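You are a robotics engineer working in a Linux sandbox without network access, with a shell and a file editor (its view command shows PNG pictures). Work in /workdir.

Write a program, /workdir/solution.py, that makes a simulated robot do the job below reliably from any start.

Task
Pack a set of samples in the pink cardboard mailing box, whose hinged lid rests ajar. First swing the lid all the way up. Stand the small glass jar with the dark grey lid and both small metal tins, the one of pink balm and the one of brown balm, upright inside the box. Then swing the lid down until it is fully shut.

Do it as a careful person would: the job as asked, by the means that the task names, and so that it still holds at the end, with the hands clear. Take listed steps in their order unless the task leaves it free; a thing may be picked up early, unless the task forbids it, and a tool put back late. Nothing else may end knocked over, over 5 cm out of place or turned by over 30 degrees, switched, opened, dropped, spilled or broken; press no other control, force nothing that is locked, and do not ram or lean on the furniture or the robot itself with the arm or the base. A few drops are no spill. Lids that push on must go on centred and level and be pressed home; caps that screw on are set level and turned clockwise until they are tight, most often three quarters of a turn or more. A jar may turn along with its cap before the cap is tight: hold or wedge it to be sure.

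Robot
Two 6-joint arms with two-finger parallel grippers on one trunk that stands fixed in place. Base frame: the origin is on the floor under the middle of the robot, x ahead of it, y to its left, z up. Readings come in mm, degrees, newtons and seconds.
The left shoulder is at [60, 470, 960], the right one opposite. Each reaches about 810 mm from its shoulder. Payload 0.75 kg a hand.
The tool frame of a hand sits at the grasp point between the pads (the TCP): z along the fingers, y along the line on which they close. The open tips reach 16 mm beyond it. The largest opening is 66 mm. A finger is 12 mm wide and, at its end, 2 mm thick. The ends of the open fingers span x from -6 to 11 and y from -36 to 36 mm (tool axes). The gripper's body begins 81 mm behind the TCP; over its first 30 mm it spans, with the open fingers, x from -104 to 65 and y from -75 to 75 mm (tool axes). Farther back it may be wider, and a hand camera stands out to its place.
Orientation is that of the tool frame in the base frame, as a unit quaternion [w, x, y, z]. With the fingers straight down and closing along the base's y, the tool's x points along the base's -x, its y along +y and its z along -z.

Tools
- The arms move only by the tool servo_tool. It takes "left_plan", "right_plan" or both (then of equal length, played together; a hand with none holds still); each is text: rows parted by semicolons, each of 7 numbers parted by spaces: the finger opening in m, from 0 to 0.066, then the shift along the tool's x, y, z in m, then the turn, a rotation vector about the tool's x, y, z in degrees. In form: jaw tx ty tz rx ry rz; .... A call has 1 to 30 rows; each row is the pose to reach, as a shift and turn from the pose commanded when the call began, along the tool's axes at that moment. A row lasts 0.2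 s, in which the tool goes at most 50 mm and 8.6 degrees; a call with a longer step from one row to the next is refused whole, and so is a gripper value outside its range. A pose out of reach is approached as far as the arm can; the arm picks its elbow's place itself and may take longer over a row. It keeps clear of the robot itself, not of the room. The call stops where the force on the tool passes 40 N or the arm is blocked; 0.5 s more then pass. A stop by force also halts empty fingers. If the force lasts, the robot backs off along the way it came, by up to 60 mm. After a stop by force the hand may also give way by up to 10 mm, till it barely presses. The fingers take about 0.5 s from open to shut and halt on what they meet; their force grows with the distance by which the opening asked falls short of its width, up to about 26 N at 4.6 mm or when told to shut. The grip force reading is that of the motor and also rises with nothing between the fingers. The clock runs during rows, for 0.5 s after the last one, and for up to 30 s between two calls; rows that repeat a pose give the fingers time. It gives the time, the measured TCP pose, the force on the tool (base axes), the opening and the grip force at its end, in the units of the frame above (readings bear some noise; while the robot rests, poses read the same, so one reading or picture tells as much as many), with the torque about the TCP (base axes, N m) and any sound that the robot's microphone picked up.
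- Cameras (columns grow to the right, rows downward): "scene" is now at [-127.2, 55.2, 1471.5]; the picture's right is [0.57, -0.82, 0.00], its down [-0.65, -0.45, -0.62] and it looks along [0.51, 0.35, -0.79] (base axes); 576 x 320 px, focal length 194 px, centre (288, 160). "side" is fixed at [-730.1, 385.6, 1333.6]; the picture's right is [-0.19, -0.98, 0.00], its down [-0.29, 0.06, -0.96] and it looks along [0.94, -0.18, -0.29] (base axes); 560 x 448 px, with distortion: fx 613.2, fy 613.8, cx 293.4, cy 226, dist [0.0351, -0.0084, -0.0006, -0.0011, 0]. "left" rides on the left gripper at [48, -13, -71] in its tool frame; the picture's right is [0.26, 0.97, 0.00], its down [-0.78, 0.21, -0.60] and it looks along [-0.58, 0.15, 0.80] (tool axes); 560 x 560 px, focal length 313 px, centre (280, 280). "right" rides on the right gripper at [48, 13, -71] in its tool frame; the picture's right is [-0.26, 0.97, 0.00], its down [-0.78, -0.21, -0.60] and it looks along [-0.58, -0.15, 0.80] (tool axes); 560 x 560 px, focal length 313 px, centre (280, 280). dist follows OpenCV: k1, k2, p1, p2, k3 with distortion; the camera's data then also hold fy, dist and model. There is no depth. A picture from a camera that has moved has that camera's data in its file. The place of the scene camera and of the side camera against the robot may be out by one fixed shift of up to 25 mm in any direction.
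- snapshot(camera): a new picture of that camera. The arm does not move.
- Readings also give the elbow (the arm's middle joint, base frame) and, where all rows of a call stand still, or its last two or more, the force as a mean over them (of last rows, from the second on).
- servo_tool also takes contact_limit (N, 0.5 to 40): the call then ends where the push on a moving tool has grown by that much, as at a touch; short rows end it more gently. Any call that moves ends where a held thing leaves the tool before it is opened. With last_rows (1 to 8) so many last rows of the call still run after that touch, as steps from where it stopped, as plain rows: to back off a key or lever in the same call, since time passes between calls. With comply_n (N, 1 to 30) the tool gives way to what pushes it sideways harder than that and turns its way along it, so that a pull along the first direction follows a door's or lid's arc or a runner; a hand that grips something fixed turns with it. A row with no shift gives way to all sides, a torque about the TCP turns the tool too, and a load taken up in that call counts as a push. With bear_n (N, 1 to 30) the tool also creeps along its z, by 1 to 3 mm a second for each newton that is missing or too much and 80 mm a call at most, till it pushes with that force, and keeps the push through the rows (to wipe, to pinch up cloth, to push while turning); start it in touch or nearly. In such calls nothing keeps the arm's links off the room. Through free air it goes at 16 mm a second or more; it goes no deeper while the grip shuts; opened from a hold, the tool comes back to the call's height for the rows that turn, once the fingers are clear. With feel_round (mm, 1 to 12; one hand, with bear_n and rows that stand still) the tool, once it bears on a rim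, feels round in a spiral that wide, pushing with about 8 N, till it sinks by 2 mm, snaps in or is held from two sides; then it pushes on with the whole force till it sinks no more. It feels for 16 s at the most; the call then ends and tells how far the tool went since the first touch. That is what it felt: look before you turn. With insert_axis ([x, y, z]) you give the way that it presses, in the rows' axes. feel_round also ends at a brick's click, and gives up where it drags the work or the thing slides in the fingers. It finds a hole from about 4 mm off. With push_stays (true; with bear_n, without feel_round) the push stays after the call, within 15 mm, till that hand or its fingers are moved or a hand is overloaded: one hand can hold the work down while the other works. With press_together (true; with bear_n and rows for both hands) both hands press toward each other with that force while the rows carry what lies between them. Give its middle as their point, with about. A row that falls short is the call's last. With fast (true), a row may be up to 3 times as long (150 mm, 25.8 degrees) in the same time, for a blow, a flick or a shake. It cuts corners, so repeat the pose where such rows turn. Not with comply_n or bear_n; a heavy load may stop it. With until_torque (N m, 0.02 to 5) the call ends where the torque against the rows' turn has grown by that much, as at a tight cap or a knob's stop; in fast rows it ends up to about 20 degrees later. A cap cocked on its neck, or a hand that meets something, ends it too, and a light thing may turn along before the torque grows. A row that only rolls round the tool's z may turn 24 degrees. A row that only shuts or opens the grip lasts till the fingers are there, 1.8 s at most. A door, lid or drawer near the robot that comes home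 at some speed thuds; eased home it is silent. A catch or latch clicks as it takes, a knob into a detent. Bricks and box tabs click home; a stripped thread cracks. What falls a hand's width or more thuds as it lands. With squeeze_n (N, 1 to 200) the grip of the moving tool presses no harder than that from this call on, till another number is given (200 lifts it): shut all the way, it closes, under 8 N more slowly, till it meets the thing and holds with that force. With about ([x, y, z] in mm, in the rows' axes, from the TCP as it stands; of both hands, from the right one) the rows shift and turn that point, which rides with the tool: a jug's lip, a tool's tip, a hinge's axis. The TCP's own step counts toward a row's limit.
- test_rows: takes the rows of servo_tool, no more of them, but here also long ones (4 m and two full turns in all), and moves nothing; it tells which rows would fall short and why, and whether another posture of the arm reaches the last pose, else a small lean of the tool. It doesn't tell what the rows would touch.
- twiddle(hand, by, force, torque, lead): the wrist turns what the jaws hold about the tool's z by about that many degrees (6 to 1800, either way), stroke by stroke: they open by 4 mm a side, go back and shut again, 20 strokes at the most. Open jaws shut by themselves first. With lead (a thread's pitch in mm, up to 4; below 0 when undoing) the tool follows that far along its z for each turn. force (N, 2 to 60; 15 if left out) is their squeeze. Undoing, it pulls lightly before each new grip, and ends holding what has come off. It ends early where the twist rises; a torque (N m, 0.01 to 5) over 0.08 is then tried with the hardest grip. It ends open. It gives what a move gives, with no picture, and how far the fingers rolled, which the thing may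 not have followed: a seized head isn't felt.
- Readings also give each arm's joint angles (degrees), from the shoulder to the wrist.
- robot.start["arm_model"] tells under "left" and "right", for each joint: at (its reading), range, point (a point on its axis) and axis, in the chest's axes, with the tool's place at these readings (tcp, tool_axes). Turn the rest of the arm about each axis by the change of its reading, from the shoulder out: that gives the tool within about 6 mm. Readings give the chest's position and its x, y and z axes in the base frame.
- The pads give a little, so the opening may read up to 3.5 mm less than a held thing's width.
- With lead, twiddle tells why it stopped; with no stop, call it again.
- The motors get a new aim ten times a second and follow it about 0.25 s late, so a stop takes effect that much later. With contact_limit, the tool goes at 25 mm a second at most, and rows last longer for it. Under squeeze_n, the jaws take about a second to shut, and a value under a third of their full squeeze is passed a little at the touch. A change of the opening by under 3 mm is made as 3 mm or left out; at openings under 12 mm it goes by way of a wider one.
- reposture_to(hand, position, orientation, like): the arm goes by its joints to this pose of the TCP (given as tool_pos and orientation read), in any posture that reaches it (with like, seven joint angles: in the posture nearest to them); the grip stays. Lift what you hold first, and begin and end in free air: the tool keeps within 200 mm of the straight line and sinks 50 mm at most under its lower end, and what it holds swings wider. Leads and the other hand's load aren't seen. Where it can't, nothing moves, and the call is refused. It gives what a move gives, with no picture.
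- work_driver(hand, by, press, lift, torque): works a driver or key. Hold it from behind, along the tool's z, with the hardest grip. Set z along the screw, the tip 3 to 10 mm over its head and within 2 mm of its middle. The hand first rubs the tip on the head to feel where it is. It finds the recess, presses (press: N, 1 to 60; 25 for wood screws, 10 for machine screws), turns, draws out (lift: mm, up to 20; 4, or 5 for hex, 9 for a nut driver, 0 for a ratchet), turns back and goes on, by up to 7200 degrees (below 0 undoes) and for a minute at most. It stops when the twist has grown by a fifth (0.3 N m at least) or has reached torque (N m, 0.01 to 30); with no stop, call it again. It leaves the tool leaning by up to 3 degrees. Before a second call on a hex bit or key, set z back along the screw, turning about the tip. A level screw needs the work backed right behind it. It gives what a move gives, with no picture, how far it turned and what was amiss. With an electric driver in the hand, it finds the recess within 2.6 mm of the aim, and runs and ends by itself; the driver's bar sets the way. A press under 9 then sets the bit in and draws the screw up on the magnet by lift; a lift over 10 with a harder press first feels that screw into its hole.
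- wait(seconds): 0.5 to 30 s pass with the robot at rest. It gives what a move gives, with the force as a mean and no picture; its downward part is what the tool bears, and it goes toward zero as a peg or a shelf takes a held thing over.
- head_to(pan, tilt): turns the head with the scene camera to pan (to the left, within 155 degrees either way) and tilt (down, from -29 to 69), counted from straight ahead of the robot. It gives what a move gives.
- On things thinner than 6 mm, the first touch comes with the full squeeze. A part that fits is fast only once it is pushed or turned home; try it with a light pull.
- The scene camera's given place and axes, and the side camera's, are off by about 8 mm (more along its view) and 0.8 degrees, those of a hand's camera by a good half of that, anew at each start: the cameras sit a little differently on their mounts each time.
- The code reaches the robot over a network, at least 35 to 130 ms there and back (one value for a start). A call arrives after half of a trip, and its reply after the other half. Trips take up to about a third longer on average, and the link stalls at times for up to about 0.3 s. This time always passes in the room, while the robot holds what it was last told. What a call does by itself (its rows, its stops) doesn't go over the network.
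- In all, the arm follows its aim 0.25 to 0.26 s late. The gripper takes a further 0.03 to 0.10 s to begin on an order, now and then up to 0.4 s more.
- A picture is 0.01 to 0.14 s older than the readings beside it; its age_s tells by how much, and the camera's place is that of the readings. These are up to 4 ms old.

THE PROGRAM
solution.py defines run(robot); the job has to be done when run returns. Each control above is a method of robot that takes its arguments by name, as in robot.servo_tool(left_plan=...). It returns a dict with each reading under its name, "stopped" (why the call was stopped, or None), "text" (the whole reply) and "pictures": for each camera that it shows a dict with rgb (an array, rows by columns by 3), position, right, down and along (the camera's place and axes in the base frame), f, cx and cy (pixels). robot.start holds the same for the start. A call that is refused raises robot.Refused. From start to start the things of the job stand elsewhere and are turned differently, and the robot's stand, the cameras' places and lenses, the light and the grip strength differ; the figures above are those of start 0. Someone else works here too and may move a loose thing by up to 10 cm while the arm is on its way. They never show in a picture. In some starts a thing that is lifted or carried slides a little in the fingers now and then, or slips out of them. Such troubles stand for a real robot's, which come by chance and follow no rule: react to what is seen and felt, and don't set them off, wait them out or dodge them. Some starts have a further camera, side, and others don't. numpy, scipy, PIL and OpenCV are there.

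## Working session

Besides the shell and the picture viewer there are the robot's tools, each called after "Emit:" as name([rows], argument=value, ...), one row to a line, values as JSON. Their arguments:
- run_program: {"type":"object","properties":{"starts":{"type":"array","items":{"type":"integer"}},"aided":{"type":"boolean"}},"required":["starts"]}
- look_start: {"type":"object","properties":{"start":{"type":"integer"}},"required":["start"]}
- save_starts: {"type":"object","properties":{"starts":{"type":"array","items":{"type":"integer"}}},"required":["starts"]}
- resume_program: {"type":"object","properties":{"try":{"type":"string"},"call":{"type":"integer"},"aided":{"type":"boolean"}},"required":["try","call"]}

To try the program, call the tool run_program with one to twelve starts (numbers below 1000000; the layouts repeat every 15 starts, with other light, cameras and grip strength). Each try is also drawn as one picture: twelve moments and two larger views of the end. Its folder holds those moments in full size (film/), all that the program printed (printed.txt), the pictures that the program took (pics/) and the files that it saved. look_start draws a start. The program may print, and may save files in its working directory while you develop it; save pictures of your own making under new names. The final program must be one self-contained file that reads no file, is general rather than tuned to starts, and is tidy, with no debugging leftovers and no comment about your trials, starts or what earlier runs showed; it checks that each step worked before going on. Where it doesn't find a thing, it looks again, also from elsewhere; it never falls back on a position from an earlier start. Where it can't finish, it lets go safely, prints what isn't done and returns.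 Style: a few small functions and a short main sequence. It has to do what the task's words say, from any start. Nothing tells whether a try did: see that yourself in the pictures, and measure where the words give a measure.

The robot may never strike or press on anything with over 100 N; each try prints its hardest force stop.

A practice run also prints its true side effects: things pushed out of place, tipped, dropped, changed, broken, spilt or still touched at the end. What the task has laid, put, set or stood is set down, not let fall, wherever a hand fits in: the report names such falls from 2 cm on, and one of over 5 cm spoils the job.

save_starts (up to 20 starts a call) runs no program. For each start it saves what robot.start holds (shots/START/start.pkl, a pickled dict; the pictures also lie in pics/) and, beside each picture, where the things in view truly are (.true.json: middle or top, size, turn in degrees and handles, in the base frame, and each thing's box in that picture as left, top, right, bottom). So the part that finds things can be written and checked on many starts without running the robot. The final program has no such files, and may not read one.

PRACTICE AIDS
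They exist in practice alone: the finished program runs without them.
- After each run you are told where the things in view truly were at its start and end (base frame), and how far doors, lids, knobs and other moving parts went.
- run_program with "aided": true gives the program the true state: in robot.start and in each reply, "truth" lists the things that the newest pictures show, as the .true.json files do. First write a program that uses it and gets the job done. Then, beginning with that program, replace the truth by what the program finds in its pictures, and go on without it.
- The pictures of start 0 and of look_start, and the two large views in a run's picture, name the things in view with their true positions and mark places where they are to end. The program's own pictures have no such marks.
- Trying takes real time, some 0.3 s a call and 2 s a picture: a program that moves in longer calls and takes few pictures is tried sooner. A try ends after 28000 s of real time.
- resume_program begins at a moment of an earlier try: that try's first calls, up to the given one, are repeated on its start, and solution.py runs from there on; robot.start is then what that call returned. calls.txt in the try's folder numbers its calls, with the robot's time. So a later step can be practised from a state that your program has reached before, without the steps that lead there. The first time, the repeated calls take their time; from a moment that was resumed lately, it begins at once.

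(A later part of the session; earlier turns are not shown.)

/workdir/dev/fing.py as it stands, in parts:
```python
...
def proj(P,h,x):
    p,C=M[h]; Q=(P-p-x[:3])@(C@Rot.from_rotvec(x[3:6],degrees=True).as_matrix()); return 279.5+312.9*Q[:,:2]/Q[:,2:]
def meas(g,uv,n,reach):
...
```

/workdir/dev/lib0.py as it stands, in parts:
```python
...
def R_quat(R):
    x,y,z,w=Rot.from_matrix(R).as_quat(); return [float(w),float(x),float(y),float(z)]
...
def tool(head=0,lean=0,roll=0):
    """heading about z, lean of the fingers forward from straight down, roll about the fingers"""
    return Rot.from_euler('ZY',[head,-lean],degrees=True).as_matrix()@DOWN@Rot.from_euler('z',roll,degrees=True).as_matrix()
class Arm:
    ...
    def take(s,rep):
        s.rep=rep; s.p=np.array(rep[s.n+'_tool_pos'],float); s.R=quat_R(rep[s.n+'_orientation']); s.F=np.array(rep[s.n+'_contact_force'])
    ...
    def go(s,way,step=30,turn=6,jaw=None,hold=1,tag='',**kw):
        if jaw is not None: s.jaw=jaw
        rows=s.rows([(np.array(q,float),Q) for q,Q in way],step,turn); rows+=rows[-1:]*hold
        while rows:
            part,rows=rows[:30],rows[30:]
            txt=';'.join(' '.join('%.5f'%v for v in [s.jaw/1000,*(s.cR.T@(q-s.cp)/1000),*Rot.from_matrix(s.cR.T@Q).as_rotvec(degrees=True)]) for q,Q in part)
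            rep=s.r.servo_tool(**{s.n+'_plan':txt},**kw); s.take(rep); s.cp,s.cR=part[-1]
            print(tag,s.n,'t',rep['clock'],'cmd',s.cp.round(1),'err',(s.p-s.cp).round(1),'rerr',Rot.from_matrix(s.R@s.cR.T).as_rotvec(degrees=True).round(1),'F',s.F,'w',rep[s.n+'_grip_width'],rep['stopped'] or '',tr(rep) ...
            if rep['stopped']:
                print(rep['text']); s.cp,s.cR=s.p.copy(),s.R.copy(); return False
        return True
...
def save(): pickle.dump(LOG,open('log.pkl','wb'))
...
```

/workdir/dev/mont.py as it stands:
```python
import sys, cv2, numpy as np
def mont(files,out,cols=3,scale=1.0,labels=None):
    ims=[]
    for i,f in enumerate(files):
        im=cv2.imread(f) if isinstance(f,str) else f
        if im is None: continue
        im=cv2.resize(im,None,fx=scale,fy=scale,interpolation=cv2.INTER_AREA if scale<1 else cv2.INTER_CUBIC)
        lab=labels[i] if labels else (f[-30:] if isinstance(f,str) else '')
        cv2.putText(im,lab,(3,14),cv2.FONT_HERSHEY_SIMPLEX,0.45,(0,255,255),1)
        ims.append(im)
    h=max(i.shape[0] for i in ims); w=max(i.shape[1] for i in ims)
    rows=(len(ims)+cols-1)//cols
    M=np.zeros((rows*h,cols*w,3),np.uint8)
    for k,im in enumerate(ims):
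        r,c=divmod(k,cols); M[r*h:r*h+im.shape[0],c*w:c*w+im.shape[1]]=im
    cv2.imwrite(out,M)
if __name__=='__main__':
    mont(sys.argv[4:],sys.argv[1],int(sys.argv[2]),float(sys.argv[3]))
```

View /workdir/dev/m1.png

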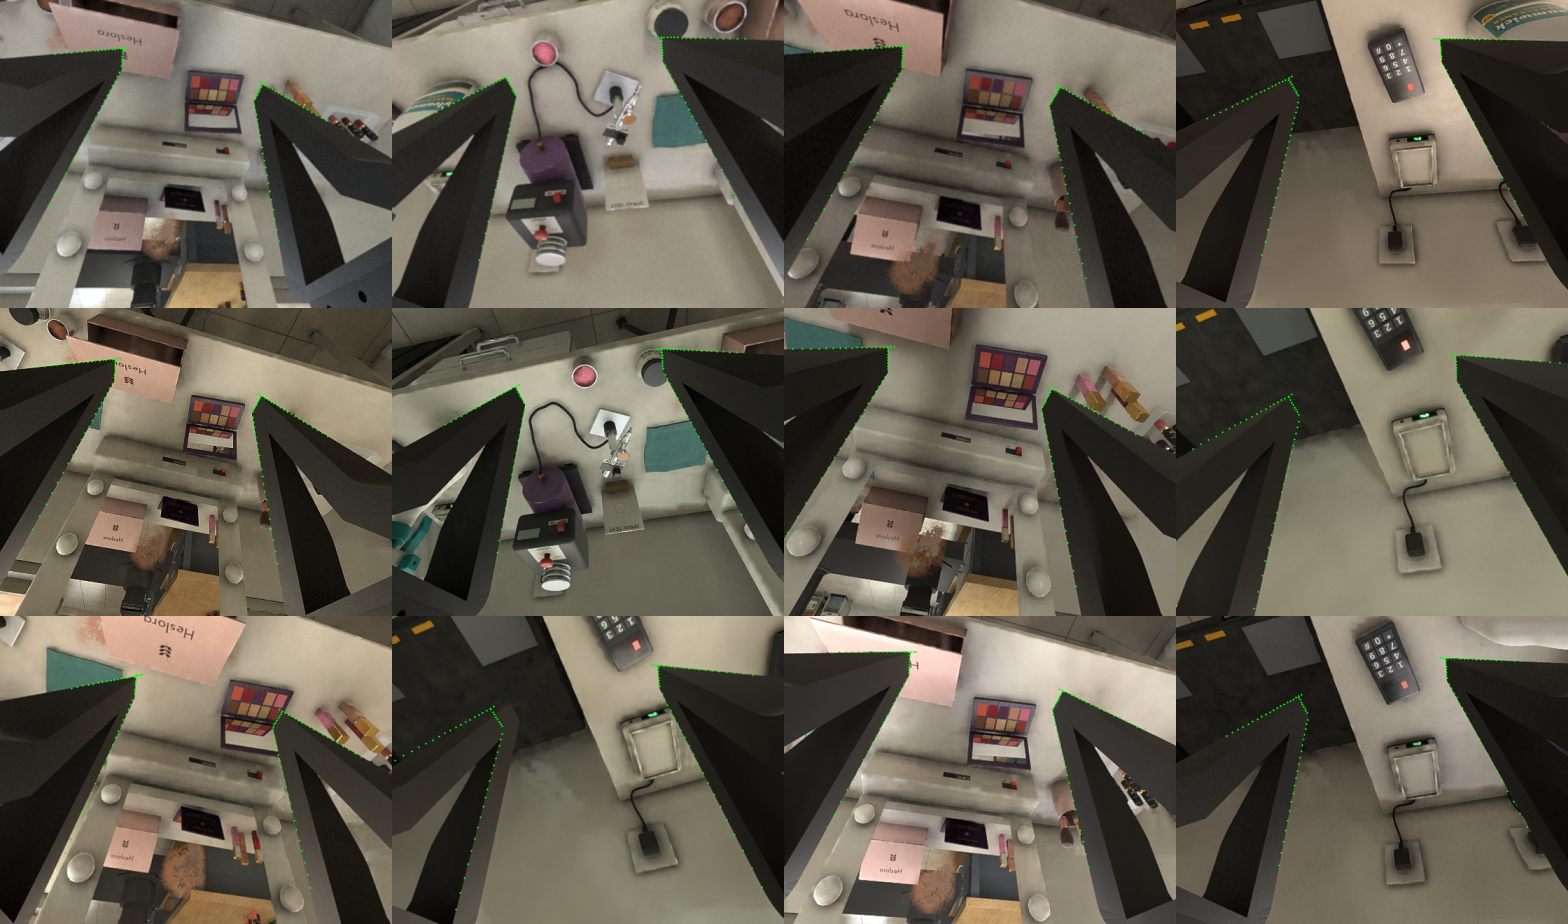

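```bash
cd /workdir; cat dev/lib0.py > solution.py; cat >> solution.py <<'E'
def sync(a,p,R):
    rep=a.r.reposture_to(hand=a.n,position=[float(v) for v in p],orientation=R_quat(R)); a.take(rep); a.cp=np.array(p,float); a.cR=R
    MOV.append((a.n,a.cp.copy(),a.cR.copy(),dict(rep)))
MOV=[]
def run(robot):
    L=Arm(robot,'left'); Rr=Arm(robot,'right')
    T={t['name']:t for t in robot.start['truth']}
    b=np.array(T['pink mailer']['centre']); d=b-[400,330,780]
    def go(a,p,R,jaw=None,**k):
        a.go([(np.array(p,float),R)],jaw=jaw,**k); MOV.append((a.n,a.cp.copy(),a.cR.copy(),dict(a.rep)))
    def snap(a):
        r=a.snap(); r['rep']=dict(a.rep)
    sync(Rr,Rr.p+[0,0,60],tool())
    go(Rr,d+[330,-130,1110],tool(30,0)); snap(Rr)
    go(Rr,d+[350,-110,900],tool(10,0)); snap(Rr)
    for j in (50,40): go(Rr,Rr.cp,Rr.cR,j); snap(Rr)
    go(Rr,d+[330,-130,1110],tool(30,0),66); go(Rr,[300,-470,1110],tool())
    sync(L,[300,330,1100],tool()); snap(L)
    go(L,d+[310,330,1020],tool()); snap(L)
    go(L,d+[310,330,1020],tool(-25,0)); snap(L)
    go(L,d+[310,330,1020],tool(0,0)); snap(L)
    go(L,d+[330,250,1020],tool(-10,0)); snap(L)
    go(L,d+[340,170,1020],tool(-10,0)); snap(L)
    go(L,d+[340,80,1020],tool(-10,10)); snap(L)
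    go(L,d+[360,140,950],tool(-10,5)); snap(L)
    go(L,d+[360,140,900],tool(-10,5)); snap(L)
    for j in (50,40): go(L,L.cp,L.cR,j); snap(L)
    rng=np.random.default_rng(int(robot.start['left_tool_pos'][0]*10))
    for i in range(24):
        p=np.array([rng.uniform(300,450),rng.uniform(100,400),rng.uniform(950,1000)]); R=tool(rng.uniform(-70,10),rng.uniform(0,25))
        go(L,p,R,66)
    pickle.dump(MOV,open('mov.pkl','wb')); save()
E
sed -i 's/^            print(tag,s.n/            if VERB: print(tag,s.n/; s/^LOG=\[\]/LOG=[]; VERB=False/' solution.py
```

```text
(no output)
```

Emit:
run_program(starts=[3,5,25], aided=true)

```text
start 3: the program ran to its end; ended at 78 s after 57 calls; force stops 0; side effects: none; picture: runs/005_start3/film.png
truly, at the start (base frame, mm): pink mailer lid middle [353.0, 330.0, 847.0], turned to 29.3 degrees (shut 0.0, open 130.0); sample jar middle [310.0, 110.0, 774.0], turned -90.0 degrees; pink mailer inside top [350.0, 330.0, 753.0], turned -90.0 degrees; balm tin middle [303.0, -160.0, 771.0], turned -17.0 degrees; balm tin middle [310.0, 182.0, 771.0], turned 83.0 degrees; glass cleaner spray trigger middle [380.0, -253.0, 975.0], turned to -0.0 degrees (shut 0.0, open 20.0); glass cleaner spray middle [380.0, -290.0, 885.0], turned -90.0 degrees; card reader middle [430.0, -460.0, 761.0], turned -78.0 degrees; eye shadow palette lid middle [506.0, 546.0, 805.0], turned to 105.0 degrees (shut 0.0, open 125.0); pink mailer middle [350.0, 330.0, 780.0], turned -90.0 degrees; eye shadow palette middle [450.0, 540.0, 756.0], turned -84.0 degrees; airbrush compressor vent valve middle [593.0, -150.0, 939.0], turned to 0.0 degrees (shut 0.0, open 90.0); card reader charger middle [680.0, -450.0, 768.0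], turned -90.0 degrees; lip gloss middle [430.0, 690.0, 802.0], turned -90.0 degrees; lip gloss middle [400.0, 730.0, 802.0], turned -90.0 degrees; airbrush compressor power switch middle [546.0, -111.0, 898.0], slid to 0.0 (shut 0.0, open 18.0)
truly, at the end (base frame, mm): pink mailer lid middle [353.0, 330.0, 847.0], turned to 29.3 degrees (shut 0.0, open 130.0); sample jar middle [310.0, 110.0, 774.0], turned -90.0 degrees; pink mailer inside top [350.0, 330.0, 753.0], turned -90.0 degrees; balm tin middle [303.0, -160.0, 771.0], turned -17.0 degrees; balm tin middle [310.0, 182.0, 771.0], turned 83.0 degrees; airbrush air slider middle [454.0, 17.0, 864.0], slid to 0.0 (shut 0.0, open 18.0); airbrush middle [421.0, 25.0, 814.0], turned -120.0 degrees; lid middle [310.0, 110.0, 795.0], turned -90.0 degrees; airbrush holder middle [430.0, 20.0, 767.0], turned -120.0 degrees; microfibre cloth middle [535.0, 167.0, 753.0], its own corners [[462.0, 246.0, 754.0], [458.0, 99.0, 753.0], [605.0, 91.0, 755.0], [609.0, 238.0, 754.0]], 100% lying open; glass cleaner spray trigger middle [380.0, -253.0, 975.0], turned to -0.0 degrees (shut 0.0, open 20.0); airbrush compressor power switch middle [546.0, -111.0, 898.0], slid to 0.0 (shut 0.0, open 18.0); pink mailer middle [350.0, 330.0, 780.0], turned -90.0 degrees; air hose middle [421.0, -89.0, 763.0]; spray test board middle [648.0, 10.0, 816.0], turned -90.0 degrees; glass cleaner spray middle [380.0, -290.0, 885.0], turned -90.0 degrees
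truly, parts that move: pink mailer lid turns from 0 (shut) to 130 (open) degrees: 29.3 at the start, 29.3 to 29.3 on the way, 29.3 at the end; glass cleaner spray trigger turns from 0 (shut) to 20 (open) degrees: -0 at the start, -0 to -0 on the way, -0 at the end; eye shadow palette lid turns from 0 (shut) to 125 (open) degrees: 105 at the start, 105 to 105 on the way, 105 at the end; airbrush compressor vent valve turns from 0 (shut) to 90 (open) degrees: 0 at the start, 0 to 0 on the way, 0 at the end; airbrush compressor power switch slides from 0 (shut) to 18 (open) mm: 0 at the start, 0 to 0 on the way, 0 at the end; airbrush air slider slides from 0 (shut) to 18 (open) mm: 0 at the start, 0 to 0 on the way, 0 at the end

start 5: the program ran to its end; ended at 81 s after 57 calls; force stops 0; side effects: none; picture: runs/005_start5/film.png
truly, at the start (base frame, mm): pink mailer lid middle [403.0, 330.0, 847.0], turned to 29.3 degrees (shut 0.0, open 130.0); sample jar middle [360.0, 110.0, 774.0], turned -90.0 degrees; pink mailer inside top [400.0, 330.0, 753.0], turned -90.0 degrees; balm tin middle [346.0, -13.0, 771.0], turned 103.0 degrees; balm tin middle [469.0, 188.0, 771.0], turned 164.0 degrees; glass cleaner spray trigger middle [430.0, -253.0, 975.0], turned to -0.0 degrees (shut 0.0, open 20.0); glass cleaner spray middle [430.0, -290.0, 885.0], turned -90.0 degrees; card reader middle [480.0, -460.0, 761.0], turned -78.0 degrees; pink mailer middle [400.0, 330.0, 780.0], turned -90.0 degrees; airbrush compressor vent valve middle [643.0, -150.0, 939.0], turned to 0.0 degrees (shut 0.0, open 90.0); eye shadow palette lid middle [556.0, 546.0, 805.0], turned to 105.0 degrees (shut 0.0, open 125.0); eye shadow palette middle [500.0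, 540.0, 756.0], turned -84.0 degrees; card reader charger middle [730.0, -450.0, 768.0], turned -90.0 degrees; airbrush compressor power switch middle [596.0, -111.0, 898.0], slid to 0.0 (shut 0.0, open 18.0); lip gloss middle [480.0, 690.0, 802.0], turned -90.0 degrees
truly, at the end (base frame, mm): pink mailer lid middle [403.0, 330.0, 847.0], turned to 29.3 degrees (shut 0.0, open 130.0); sample jar middle [360.0, 110.0, 774.0], turned -90.0 degrees; pink mailer inside top [400.0, 330.0, 753.0], turned -90.0 degrees; balm tin middle [346.0, -13.0, 771.0], turned 103.0 degrees; balm tin middle [469.0, 188.0, 771.0], turned 164.0 degrees; pink mailer middle [400.0, 330.0, 780.0], turned -90.0 degrees; lid middle [360.0, 110.0, 795.0], turned -90.0 degrees; glass cleaner spray trigger middle [430.0, -253.0, 975.0], turned to -0.0 degrees (shut 0.0, open 20.0); airbrush air slider middle [504.0, 17.0, 864.0], slid to 0.0 (shut 0.0, open 18.0); airbrush middle [471.0, 25.0, 814.0], turned -120.0 degrees; microfibre cloth middle [585.0, 167.0, 753.0], its own corners [[512.0, 246.0, 754.0], [508.0, 99.0, 753.0], [655.0, 91.0, 755.0], [659.0, 238.0, 754.0]], 100% lying open; airbrush holder middle [480.0, 20.0, 767.0], turned -120.0 degrees; glass cleaner spray middle [430.0, -290.0, 885.0], turned -90.0 degrees; eye shadow palette lid middle [556.0, 546.0, 805.0], turned to 105.0 degrees (shut 0.0, open 125.0); eye shadow palette middle [500.0, 540.0, 756.0], turned -84.0 degrees; bulb mirror middle [740.0, 470.0, 985.0], turned -90.0 degrees
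truly, parts that move: pink mailer lid turns from 0 (shut) to 130 (open) degrees: 29.3 at the start, 29.3 to 29.3 on the way, 29.3 at the end; glass cleaner spray trigger turns from 0 (shut) to 20 (open) degrees: -0 at the start, -0 to -0 on the way, -0 at the end; airbrush compressor vent valve turns from 0 (shut) to 90 (open) degrees: 0 at the start, 0 to 0 on the way, 0 at the end; eye shadow palette lid turns from 0 (shut) to 125 (open) degrees: 105 at the start, 105 to 105 on the way, 105 at the end; airbrush compressor power switch slides from 0 (shut) to 18 (open) mm: 0 at the start, 0 to 0 on the way, 0 at the end; airbrush air slider slides from 0 (shut) to 18 (open) mm: 0 at the start, 0 to 0 on the way, 0 at the end; mirror table blushers drawer slides from 0 (shut) to 330 (open) mm: 0 at the start, 0 to 0 on the way, 0 at the end

start 25: the simulator could not run this start; take another
```

```bash
cd /workdir; cat > dev/kin.py <<'E'
import pickle,numpy as np
from scipy.spatial.transform import Rotation as Rot
def quat_R(q): return Rot.from_quat([q[1],q[2],q[3],q[0]]).as_matrix()
IDX=[0,1,3,4,5,6]
class Kin:
    def __init__(s,start,hand):
        m=start['arm_model'][hand]; o=np.array(start['chest position'])
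        s.at=np.array(m['at'])[IDX]; s.pt=np.array(m['point'])[IDX]+o; s.ax=np.array(m['axis'])[IDX]; s.ax/=np.linalg.norm(s.ax,axis=1)[:,None]
        s.p0=np.array(m['tcp'])+o; s.R0=np.array(m['tool_axes']).T
    def fk(s,q):
        R=np.eye(3); t=np.zeros(3); A=[];P=[]
        for a,p,d in zip(s.ax,s.pt,np.radians(q-s.at)):
            A.append(R@a); P.append(R@p+t)
            Q=Rot.from_rotvec(a*d).as_matrix(); t=R@(p-Q@p)+t; R=R@Q
        p=R@s.p0+t; A=np.array(A)
        return p,R@s.R0,np.vstack([np.cross(A,p-np.array(P)).T,A.T])
    def ik(s,p,R,q):
        q=np.array(q,float)
        for _ in range(20):
            a,B,J=s.fk(q); e=np.r_[p-a,Rot.from_matrix(R@B.T).as_rotvec()]
            q+=np.degrees(np.linalg.solve(J,e))
        return q
if __name__=='__main__':
  np.set_printoptions(suppress=True,linewidth=200,precision=2)
  for st in (3,5):
    start=pickle.load(open(f'shots/{st}/start.pkl','rb')); M=pickle.load(open(f'runs/005_start{st}/mov.pkl','rb'))
    K={h:Kin(start,h) for h in('left','right')}; last={}; rows=[]
    for h,p,R,rep in M:
        q=np.array(rep[h+'_joint angles'])[IDX]; pm=np.array(rep[h+'_tool_pos']); Rm=quat_R(rep[h+'_orientation'])
        qm=K[h].ik(pm,Rm,q); qc=K[h].ik(p,R,q)
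        if h in last and h=='left': rows.append(np.r_[qc-last[h],qm-qc,qm-q,q])
        last[h]=qm
    rows=np.array(rows); print('fk-reading',rows[:,12:18].std(0),rows[:,12:18].mean(0))
    for j in range(6):
        print('J',j); o=np.argsort(rows[:,j]); print('  ',' '.join('%.0f:%.2f'%(a,b) for a,b in rows[o][:,[j,6+j]]))
E
python3 dev/kin.py
```

```text
fk-reading [0.04 0.04 0.05 0.05 0.07 0.06] [ 0.02 -0.    0.   -0.    0.    0.02]
J 0
   -40:-0.12 -34:0.17 -34:0.06 -28:0.54 -17:-0.21 -16:0.01 -13:0.18 -10:0.37 -10:0.22 -9:0.28 -8:0.14 -7:0.28 -5:0.32 -0:0.01 -0:-0.12 0:-0.16 0:-0.17 1:-0.30 3:-0.03 5:-0.53 6:-0.31 8:-0.19 8:-0.17 10:-0.38 11:0.27 11:-0.16 12:-0.54 17:-0.36 19:0.04 22:-0.15 23:-0.30 23:-0.16 32:0.33 36:-0.09
J 1
   -30:1.09 -27:1.57 -25:2.00 -20:1.24 -17:1.09 -16:1.81 -10:1.47 -9:1.65 -8:1.93 -6:0.99 -5:1.97 -4:1.98 -3:2.04 -3:1.70 -2:0.87 -1:0.92 -1:0.90 -1:0.10 -0:0.42 -0:0.37 -0:-0.12 2:0.19 2:-0.18 4:-0.54 10:-0.24 12:-0.12 13:0.03 13:0.32 15:-0.09 15:0.06 28:-0.24 28:0.19 31:-0.39 33:0.81
J 2
   -41:0.25 -37:0.65 -33:1.36 -31:1.12 -16:1.19 -16:0.74 -15:0.81 -15:1.20 -14:1.48 -12:1.16 -10:1.69 -4:1.01 -1:1.02 0:0.09 0:-0.03 0:-0.33 0:-0.32 1:-0.05 2:0.06 2:0.22 2:-0.08 5:-0.42 6:0.06 6:0.18 7:-0.10 11:0.57 11:-0.10 16:0.09 17:-0.31 17:0.12 20:0.57 20:-0.07 26:-0.46 35:-0.12
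J 3
   -19:0.12 -15:0.16 -9:0.28 -8:-0.22 -8:0.17 -7:0.39 -7:-0.08 -6:-0.22 -5:0.27 -2:0.17 -2:0.17 -0:0.11 -0:0.04 -0:0.10 -0:-0.04 -0:0.14 -0:0.06 0:-0.16 0:-0.01 0:-0.12 0:-0.07 1:-0.28 2:-0.07 3:-0.18 4:-0.20 5:-0.34 5:-0.10 6:-0.07 7:-0.21 7:0.01 8:-0.18 10:-0.34 14:-0.04 16:-0.66
J 4
   -19:0.15 -16:0.21 -15:0.41 -15:0.49 -14:0.21 -12:0.30 -10:0.67 -9:0.40 -8:0.14 -4:0.34 -3:-0.04 -2:0.19 -2:-0.08 -2:0.45 -1:-0.16 -0:0.46 -0:0.15 -0:0.36 -0:0.40 1:-0.06 1:-0.08 2:-0.08 3:-0.19 5:-0.44 5:-0.36 5:-0.68 6:-0.29 6:-0.19 7:-0.11 9:-0.31 11:0.22 13:-0.04 19:0.08 21:-0.23
J 5
   -54:-0.17 -53:-0.11 -52:0.29 -50:0.41 -36:0.35 -30:-0.18 -28:0.38 -27:-0.01 -24:0.09 -19:0.16 -15:0.63 -14:-0.14 -9:0.30 -7:0.41 -6:0.22 0:-0.49 0:-0.27 0:0.00 0:-0.46 5:-0.53 8:-0.14 8:-0.29 12:0.44 14:-0.05 18:0.16 22:0.13 24:-0.33 25:-0.39 35:-0.53 35:0.25 56:-0.33 58:-0.09 58:-0.22 59:-0.44
fk-reading [0.04 0.05 0.07 0.06 0.08 0.06] [-0.   -0.03  0.03  0.01  0.   -0.02]
J 0
   -29:0.32 -21:0.26 -19:0.08 -18:0.17 -15:0.09 -13:0.29 -12:-0.01 -11:0.23 -9:0.09 -8:0.06 -8:0.04 -8:-0.01 -4:0.14 -1:-0.03 -1:0.08 -0:-0.01 -0:0.03 -0:0.05 -0:0.06 -0:0.05 0:-0.01 1:-0.19 2:-0.40 4:-0.15 6:-0.31 8:-0.08 10:-0.05 10:-0.20 10:-0.26 14:-0.25 20:-0.24 22:-0.19 34:-0.15 35:-0.22
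J 1
   -42:1.93 -41:1.51 -37:1.82 -30:1.79 -23:1.54 -23:1.89 -15:2.28 -14:2.05 -10:2.18 -9:1.94 -9:2.14 -3:2.21 -0:0.06 0:0.02 0:0.11 1:-0.07 1:-0.01 2:-0.54 4:-0.34 4:-0.13 9:0.61 10:0.15 10:-0.05 11:0.59 11:-0.11 12:0.04 15:0.09 18:-0.10 19:0.24 20:0.11 20:0.03 24:-0.09 25:-0.28 40:0.06
J 2
   -52:0.90 -34:1.35 -31:0.85 -27:1.18 -26:0.88 -26:1.22 -24:1.01 -22:0.79 -16:0.63 -16:1.13 -16:0.27 -14:0.48 -13:1.00 -8:1.03 -6:1.38 -3:0.96 -0:0.46 -0:0.36 -0:0.26 -0:0.46 5:0.13 6:0.22 7:-0.20 7:0.50 12:0.40 14:-0.26 17:0.03 18:0.15 22:-0.23 32:0.04 33:-0.18 38:-0.23 47:-0.23 52:-0.18
J 3
   -22:0.44 -13:-0.13 -12:0.13 -12:0.02 -8:0.19 -7:0.35 -7:0.15 -7:0.23 -7:0.22 -6:-0.12 -4:0.29 -3:-0.02 -1:-0.01 -0:0.04 0:-0.03 0:-0.04 0:-0.04 0:-0.08 0:-0.17 0:0.04 0:-0.04 1:0.22 2:-0.26 2:0.03 4:-0.24 4:-0.11 5:-0.10 5:0.02 5:-0.28 13:-0.31 13:0.01 16:-0.02 22:-0.12 22:-0.07
J 4
   -20:0.50 -15:-0.16 -15:0.09 -14:0.20 -12:0.14 -11:0.04 -10:-0.24 -9:0.14 -7:0.54 -7:-0.08 -5:0.35 -3:-0.07 -3:0.08 -2:-0.27 -2:-0.34 -1:0.05 -1:-0.10 -0:-0.22 0:0.19 0:-0.04 0:-0.26 1:-0.22 1:-0.50 2:-0.05 3:-0.44 5:-0.13 8:-0.28 8:-0.11 9:0.05 11:-0.51 12:-0.22 14:-0.14 18:-0.47 24:-0.43
J 5
   -72:0.08 -70:0.18 -69:-0.03 -58:0.27 -44:0.01 -35:0.01 -25:0.18 -23:-0.12 -14:0.23 -9:-0.06 -9:0.10 -8:0.11 -7:0.08 -2:-0.19 -1:0.11 -0:0.30 0:-0.13 0:-0.14 0:-0.16 1:-0.47 6:-0.26 8:0.05 9:-0.23 11:-0.35 15:-0.20 21:-0.04 23:0.01 25:0.00 26:-0.29 36:0.07 38:-0.10 38:-0.43 66:-0.26 69:-0.50
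```

```bash
cd /workdir; cat > dev/fing2.py <<'E'
import sys; sys.path.insert(0,'dev')
from fing import *
np.set_printoptions(suppress=True,linewidth=200,precision=3)
items=[(d[0],d[1],66.,d[4]) for d in data if d[1]=='left' or d[0] in(0,2,7,12)]
for st in(3,5):
    for r in pickle.load(open(f'runs/005_start{st}/log.pkl','rb')):
        for h,c in r['pictures'].items():
            if r['cmd'][0][2]<960: items.append((st,h,r['rep'][h+'_grip_width'],c['rgb']))
keys=sorted({i[:2] for i in items}); print(len(items),len(keys),[i[2] for i in items[-8:]])
def pts(shape,w):
    out=[]
    for s,sh in((-1,shape),(1,shape)):
        x1,x2,z1,z2,t,a,b,c,y0,k,y2=sh
        P1=np.array([x1,s*(w/2+y0),z1]);P2=np.array([x2,s*(w/2+y2),z2]);P3=np.array([x1,s*(w/2+y0+t),z1])
        for A,B,n in((P3+np.array([a,s*b,-1])*40,P3,20),(P1,P2,8),(P2,P2+np.array([-c,s*k,-1])*65,20)):
            u=(np.arange(n)+1)/(n+1); out.append((A+u[:,None]*(B-A),np.tile(-s*(B-A)/np.linalg.norm(B-A),(n,1))))
    return np.vstack([o[0] for o in out]),np.vstack([o[1] for o in out])
def normals(h,x,shape,w):
    P,T=pts(shape,w); uv=proj(P,h,x); t=proj(P+.1*T,h,x)-uv; t/=np.linalg.norm(t,axis=1)[:,None]; return uv,np.stack([t[:,1],-t[:,0]],1)
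shape=np.array([11,-.3,15.3,15.3,0,.25,.28,.17,0,0,0]); NS=len(shape); X=np.zeros((len(keys),6)); G=[cv2.GaussianBlur(d[3].astype(np.float32).mean(2),(0,0),.8) for d in items]
for it,reach in enumerate((35,30,20,12,8,6,6,6)):
    obs=[]
    for d,g in zip(items,G):
        uv,n=normals(d[1],X[keys.index(d[:2])],shape,d[2]); q,ok=meas(g,uv,n,reach); obs.append((q,n,ok))
    def res(v,raw=False):
        sh=v[:NS]; XX=v[NS:].reshape(-1,6); r=[]; E=[]; PP={w:pts(sh,w)[0] for w in {d[2] for d in items}}
        for d,(q,n,ok) in zip(items,obs):
            e=((proj(PP[d[2]],d[1],XX[keys.index(d[:2])])-q)*n).sum(1)*ok; s=reach/10; E.append(np.where(ok,e,np.nan))
            r+=[np.sign(e)*np.sqrt(np.log1p((e/s)**2))*.7]
        if raw: return np.array(E)
        return np.concatenate(r+[(XX[:,:3]/4).ravel(),(XX[:,3:]/.3).ravel(),(sh[[4]]-2)/.5,(sh[[8]]-sh[[10]])/.2])
    v=least_squares(res,np.r_[shape,X.ravel()],max_nfev=8).x; shape=v[:NS]; X=v[NS:].reshape(-1,6); print(shape)
for h in('left','right'):
    Y=X[[k[1]==h for k in keys]]; print(h,Y.mean(0),Y.std(0))
print(np.nanmedian(res(v,True),0).round(1))
print(np.nanmedian(np.abs(res(v,True)),1).round(2))
pickle.dump(dict(zip(keys,X)),open('dev/mounts.pkl','wb'))
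E
time python3 dev/fing2.py
```

```text
left [ 47.9648756  -12.64223638 -70.5046152 ] [0.36249355 0.3303323  0.150852  ] [[ 2.558e-01 -7.761e-01 -5.764e-01]
 [ 9.667e-01  2.054e-01  1.524e-01]
 [ 1.000e-04 -5.962e-01  8.028e-01]]
right [ 48.05246864  12.71891024 -70.36522503] [0.31395581 0.34588051 0.16908615] [[-0.2567 -0.7758 -0.5764]
 [ 0.9665 -0.206  -0.1531]
 [-0.     -0.5964  0.8027]]
37 25 [40.0, 65.9, 49.9, 40.0, 65.9, 65.9, 49.9, 40.0]
[10.269  0.405 14.066 13.598  2.09   0.214  0.397  0.329 -0.192  0.08  -0.155]
[10.316  0.68  13.776 13.693  2.29   0.193  0.466  0.368 -0.308  0.105 -0.361]
[10.211  0.565 14.054 13.994  2.324  0.197  0.451  0.367 -0.181  0.102 -0.228]
[10.129  0.476 14.246 14.175  2.379  0.2    0.439  0.364 -0.092  0.101 -0.15 ]
[10.13   0.472 14.321 14.23   2.288  0.201  0.435  0.365 -0.062  0.101 -0.134]
[10.144  0.497 14.366 14.218  2.219  0.202  0.433  0.366 -0.047  0.102 -0.143]
[10.141  0.497 14.396 14.228  2.204  0.202  0.432  0.366 -0.041  0.102 -0.143]
[10.137  0.496 14.399 14.225  2.202  0.202  0.432  0.366 -0.037  0.102 -0.143]
left [ 0.3   -0.466 -0.523  0.025  0.086 -0.132] [3.92  3.208 4.265 0.232 0.174 0.294]
right [-0.948 -0.201  1.658 -0.059 -0.112  0.226] [1.772 0.803 5.639 0.253 0.204 0.193]
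[-0.   0.   0.  -0.   0.  -0.  -0.  -0.  -0.  -0.  -0.  -0.   0.  -0.  -0.   0.  -0.  -0.  -0.  -0.   0.   0.  -0.  -0.  -0.  -0.  -0.  -0.  -0.   0.  -0.   0.   0.   0.   0.  -0.   0.1  0.  -0.
  0.   0.   0.  -0.  -0.   0.  -0.  -0.  -0.  -0.  -0.  -0.  -0.  -0.  -0.   0.   0.  -0.  -0.   0.   0.  -0.   0.  -0.   0.   0.   0.   0.   0.   0.  -0.  -0.   0.   0.   0.   0.   0.   0.  -0.
 -0.  -0.  -0.  -0.  -0.  -0.  -0.  -0.  -0.  -0.  -0.   0.   0.   0.   0.   0.1 -0.   0. ]
[0.12 0.1  0.11 0.08 0.07 0.1  0.07 0.15 0.1  0.08 0.09 0.09 0.07 0.11 0.1  0.08 0.08 0.08 0.13 0.13 0.07 0.16 0.1  0.08 0.09 0.09 0.07 0.08 0.09 0.08 0.06 0.08 0.1  0.1  0.13 0.13 0.08]
real	0m20.596s
user	0m33.561s
sys	0m0.272s
```

```bash
cd /workdir
python3 - <<'E'
import pickle,sys,cv2,numpy as np
sys.path.insert(0,'dev')
from mont import mont
ims=[]
for st in(3,5):
    L=pickle.load(open(f'runs/005_start{st}/log.pkl','rb'))
    s=[list(r['pictures'].values())[0]['rgb'][:400,:,::-1] for r in L]
    ims+=[s[i] for i in (0,4,5,9,10,11)]
mont(ims,'dev/m1.png',3,1.0,[str(i) for i in range(20)])
E
```

```text
(no output)
```

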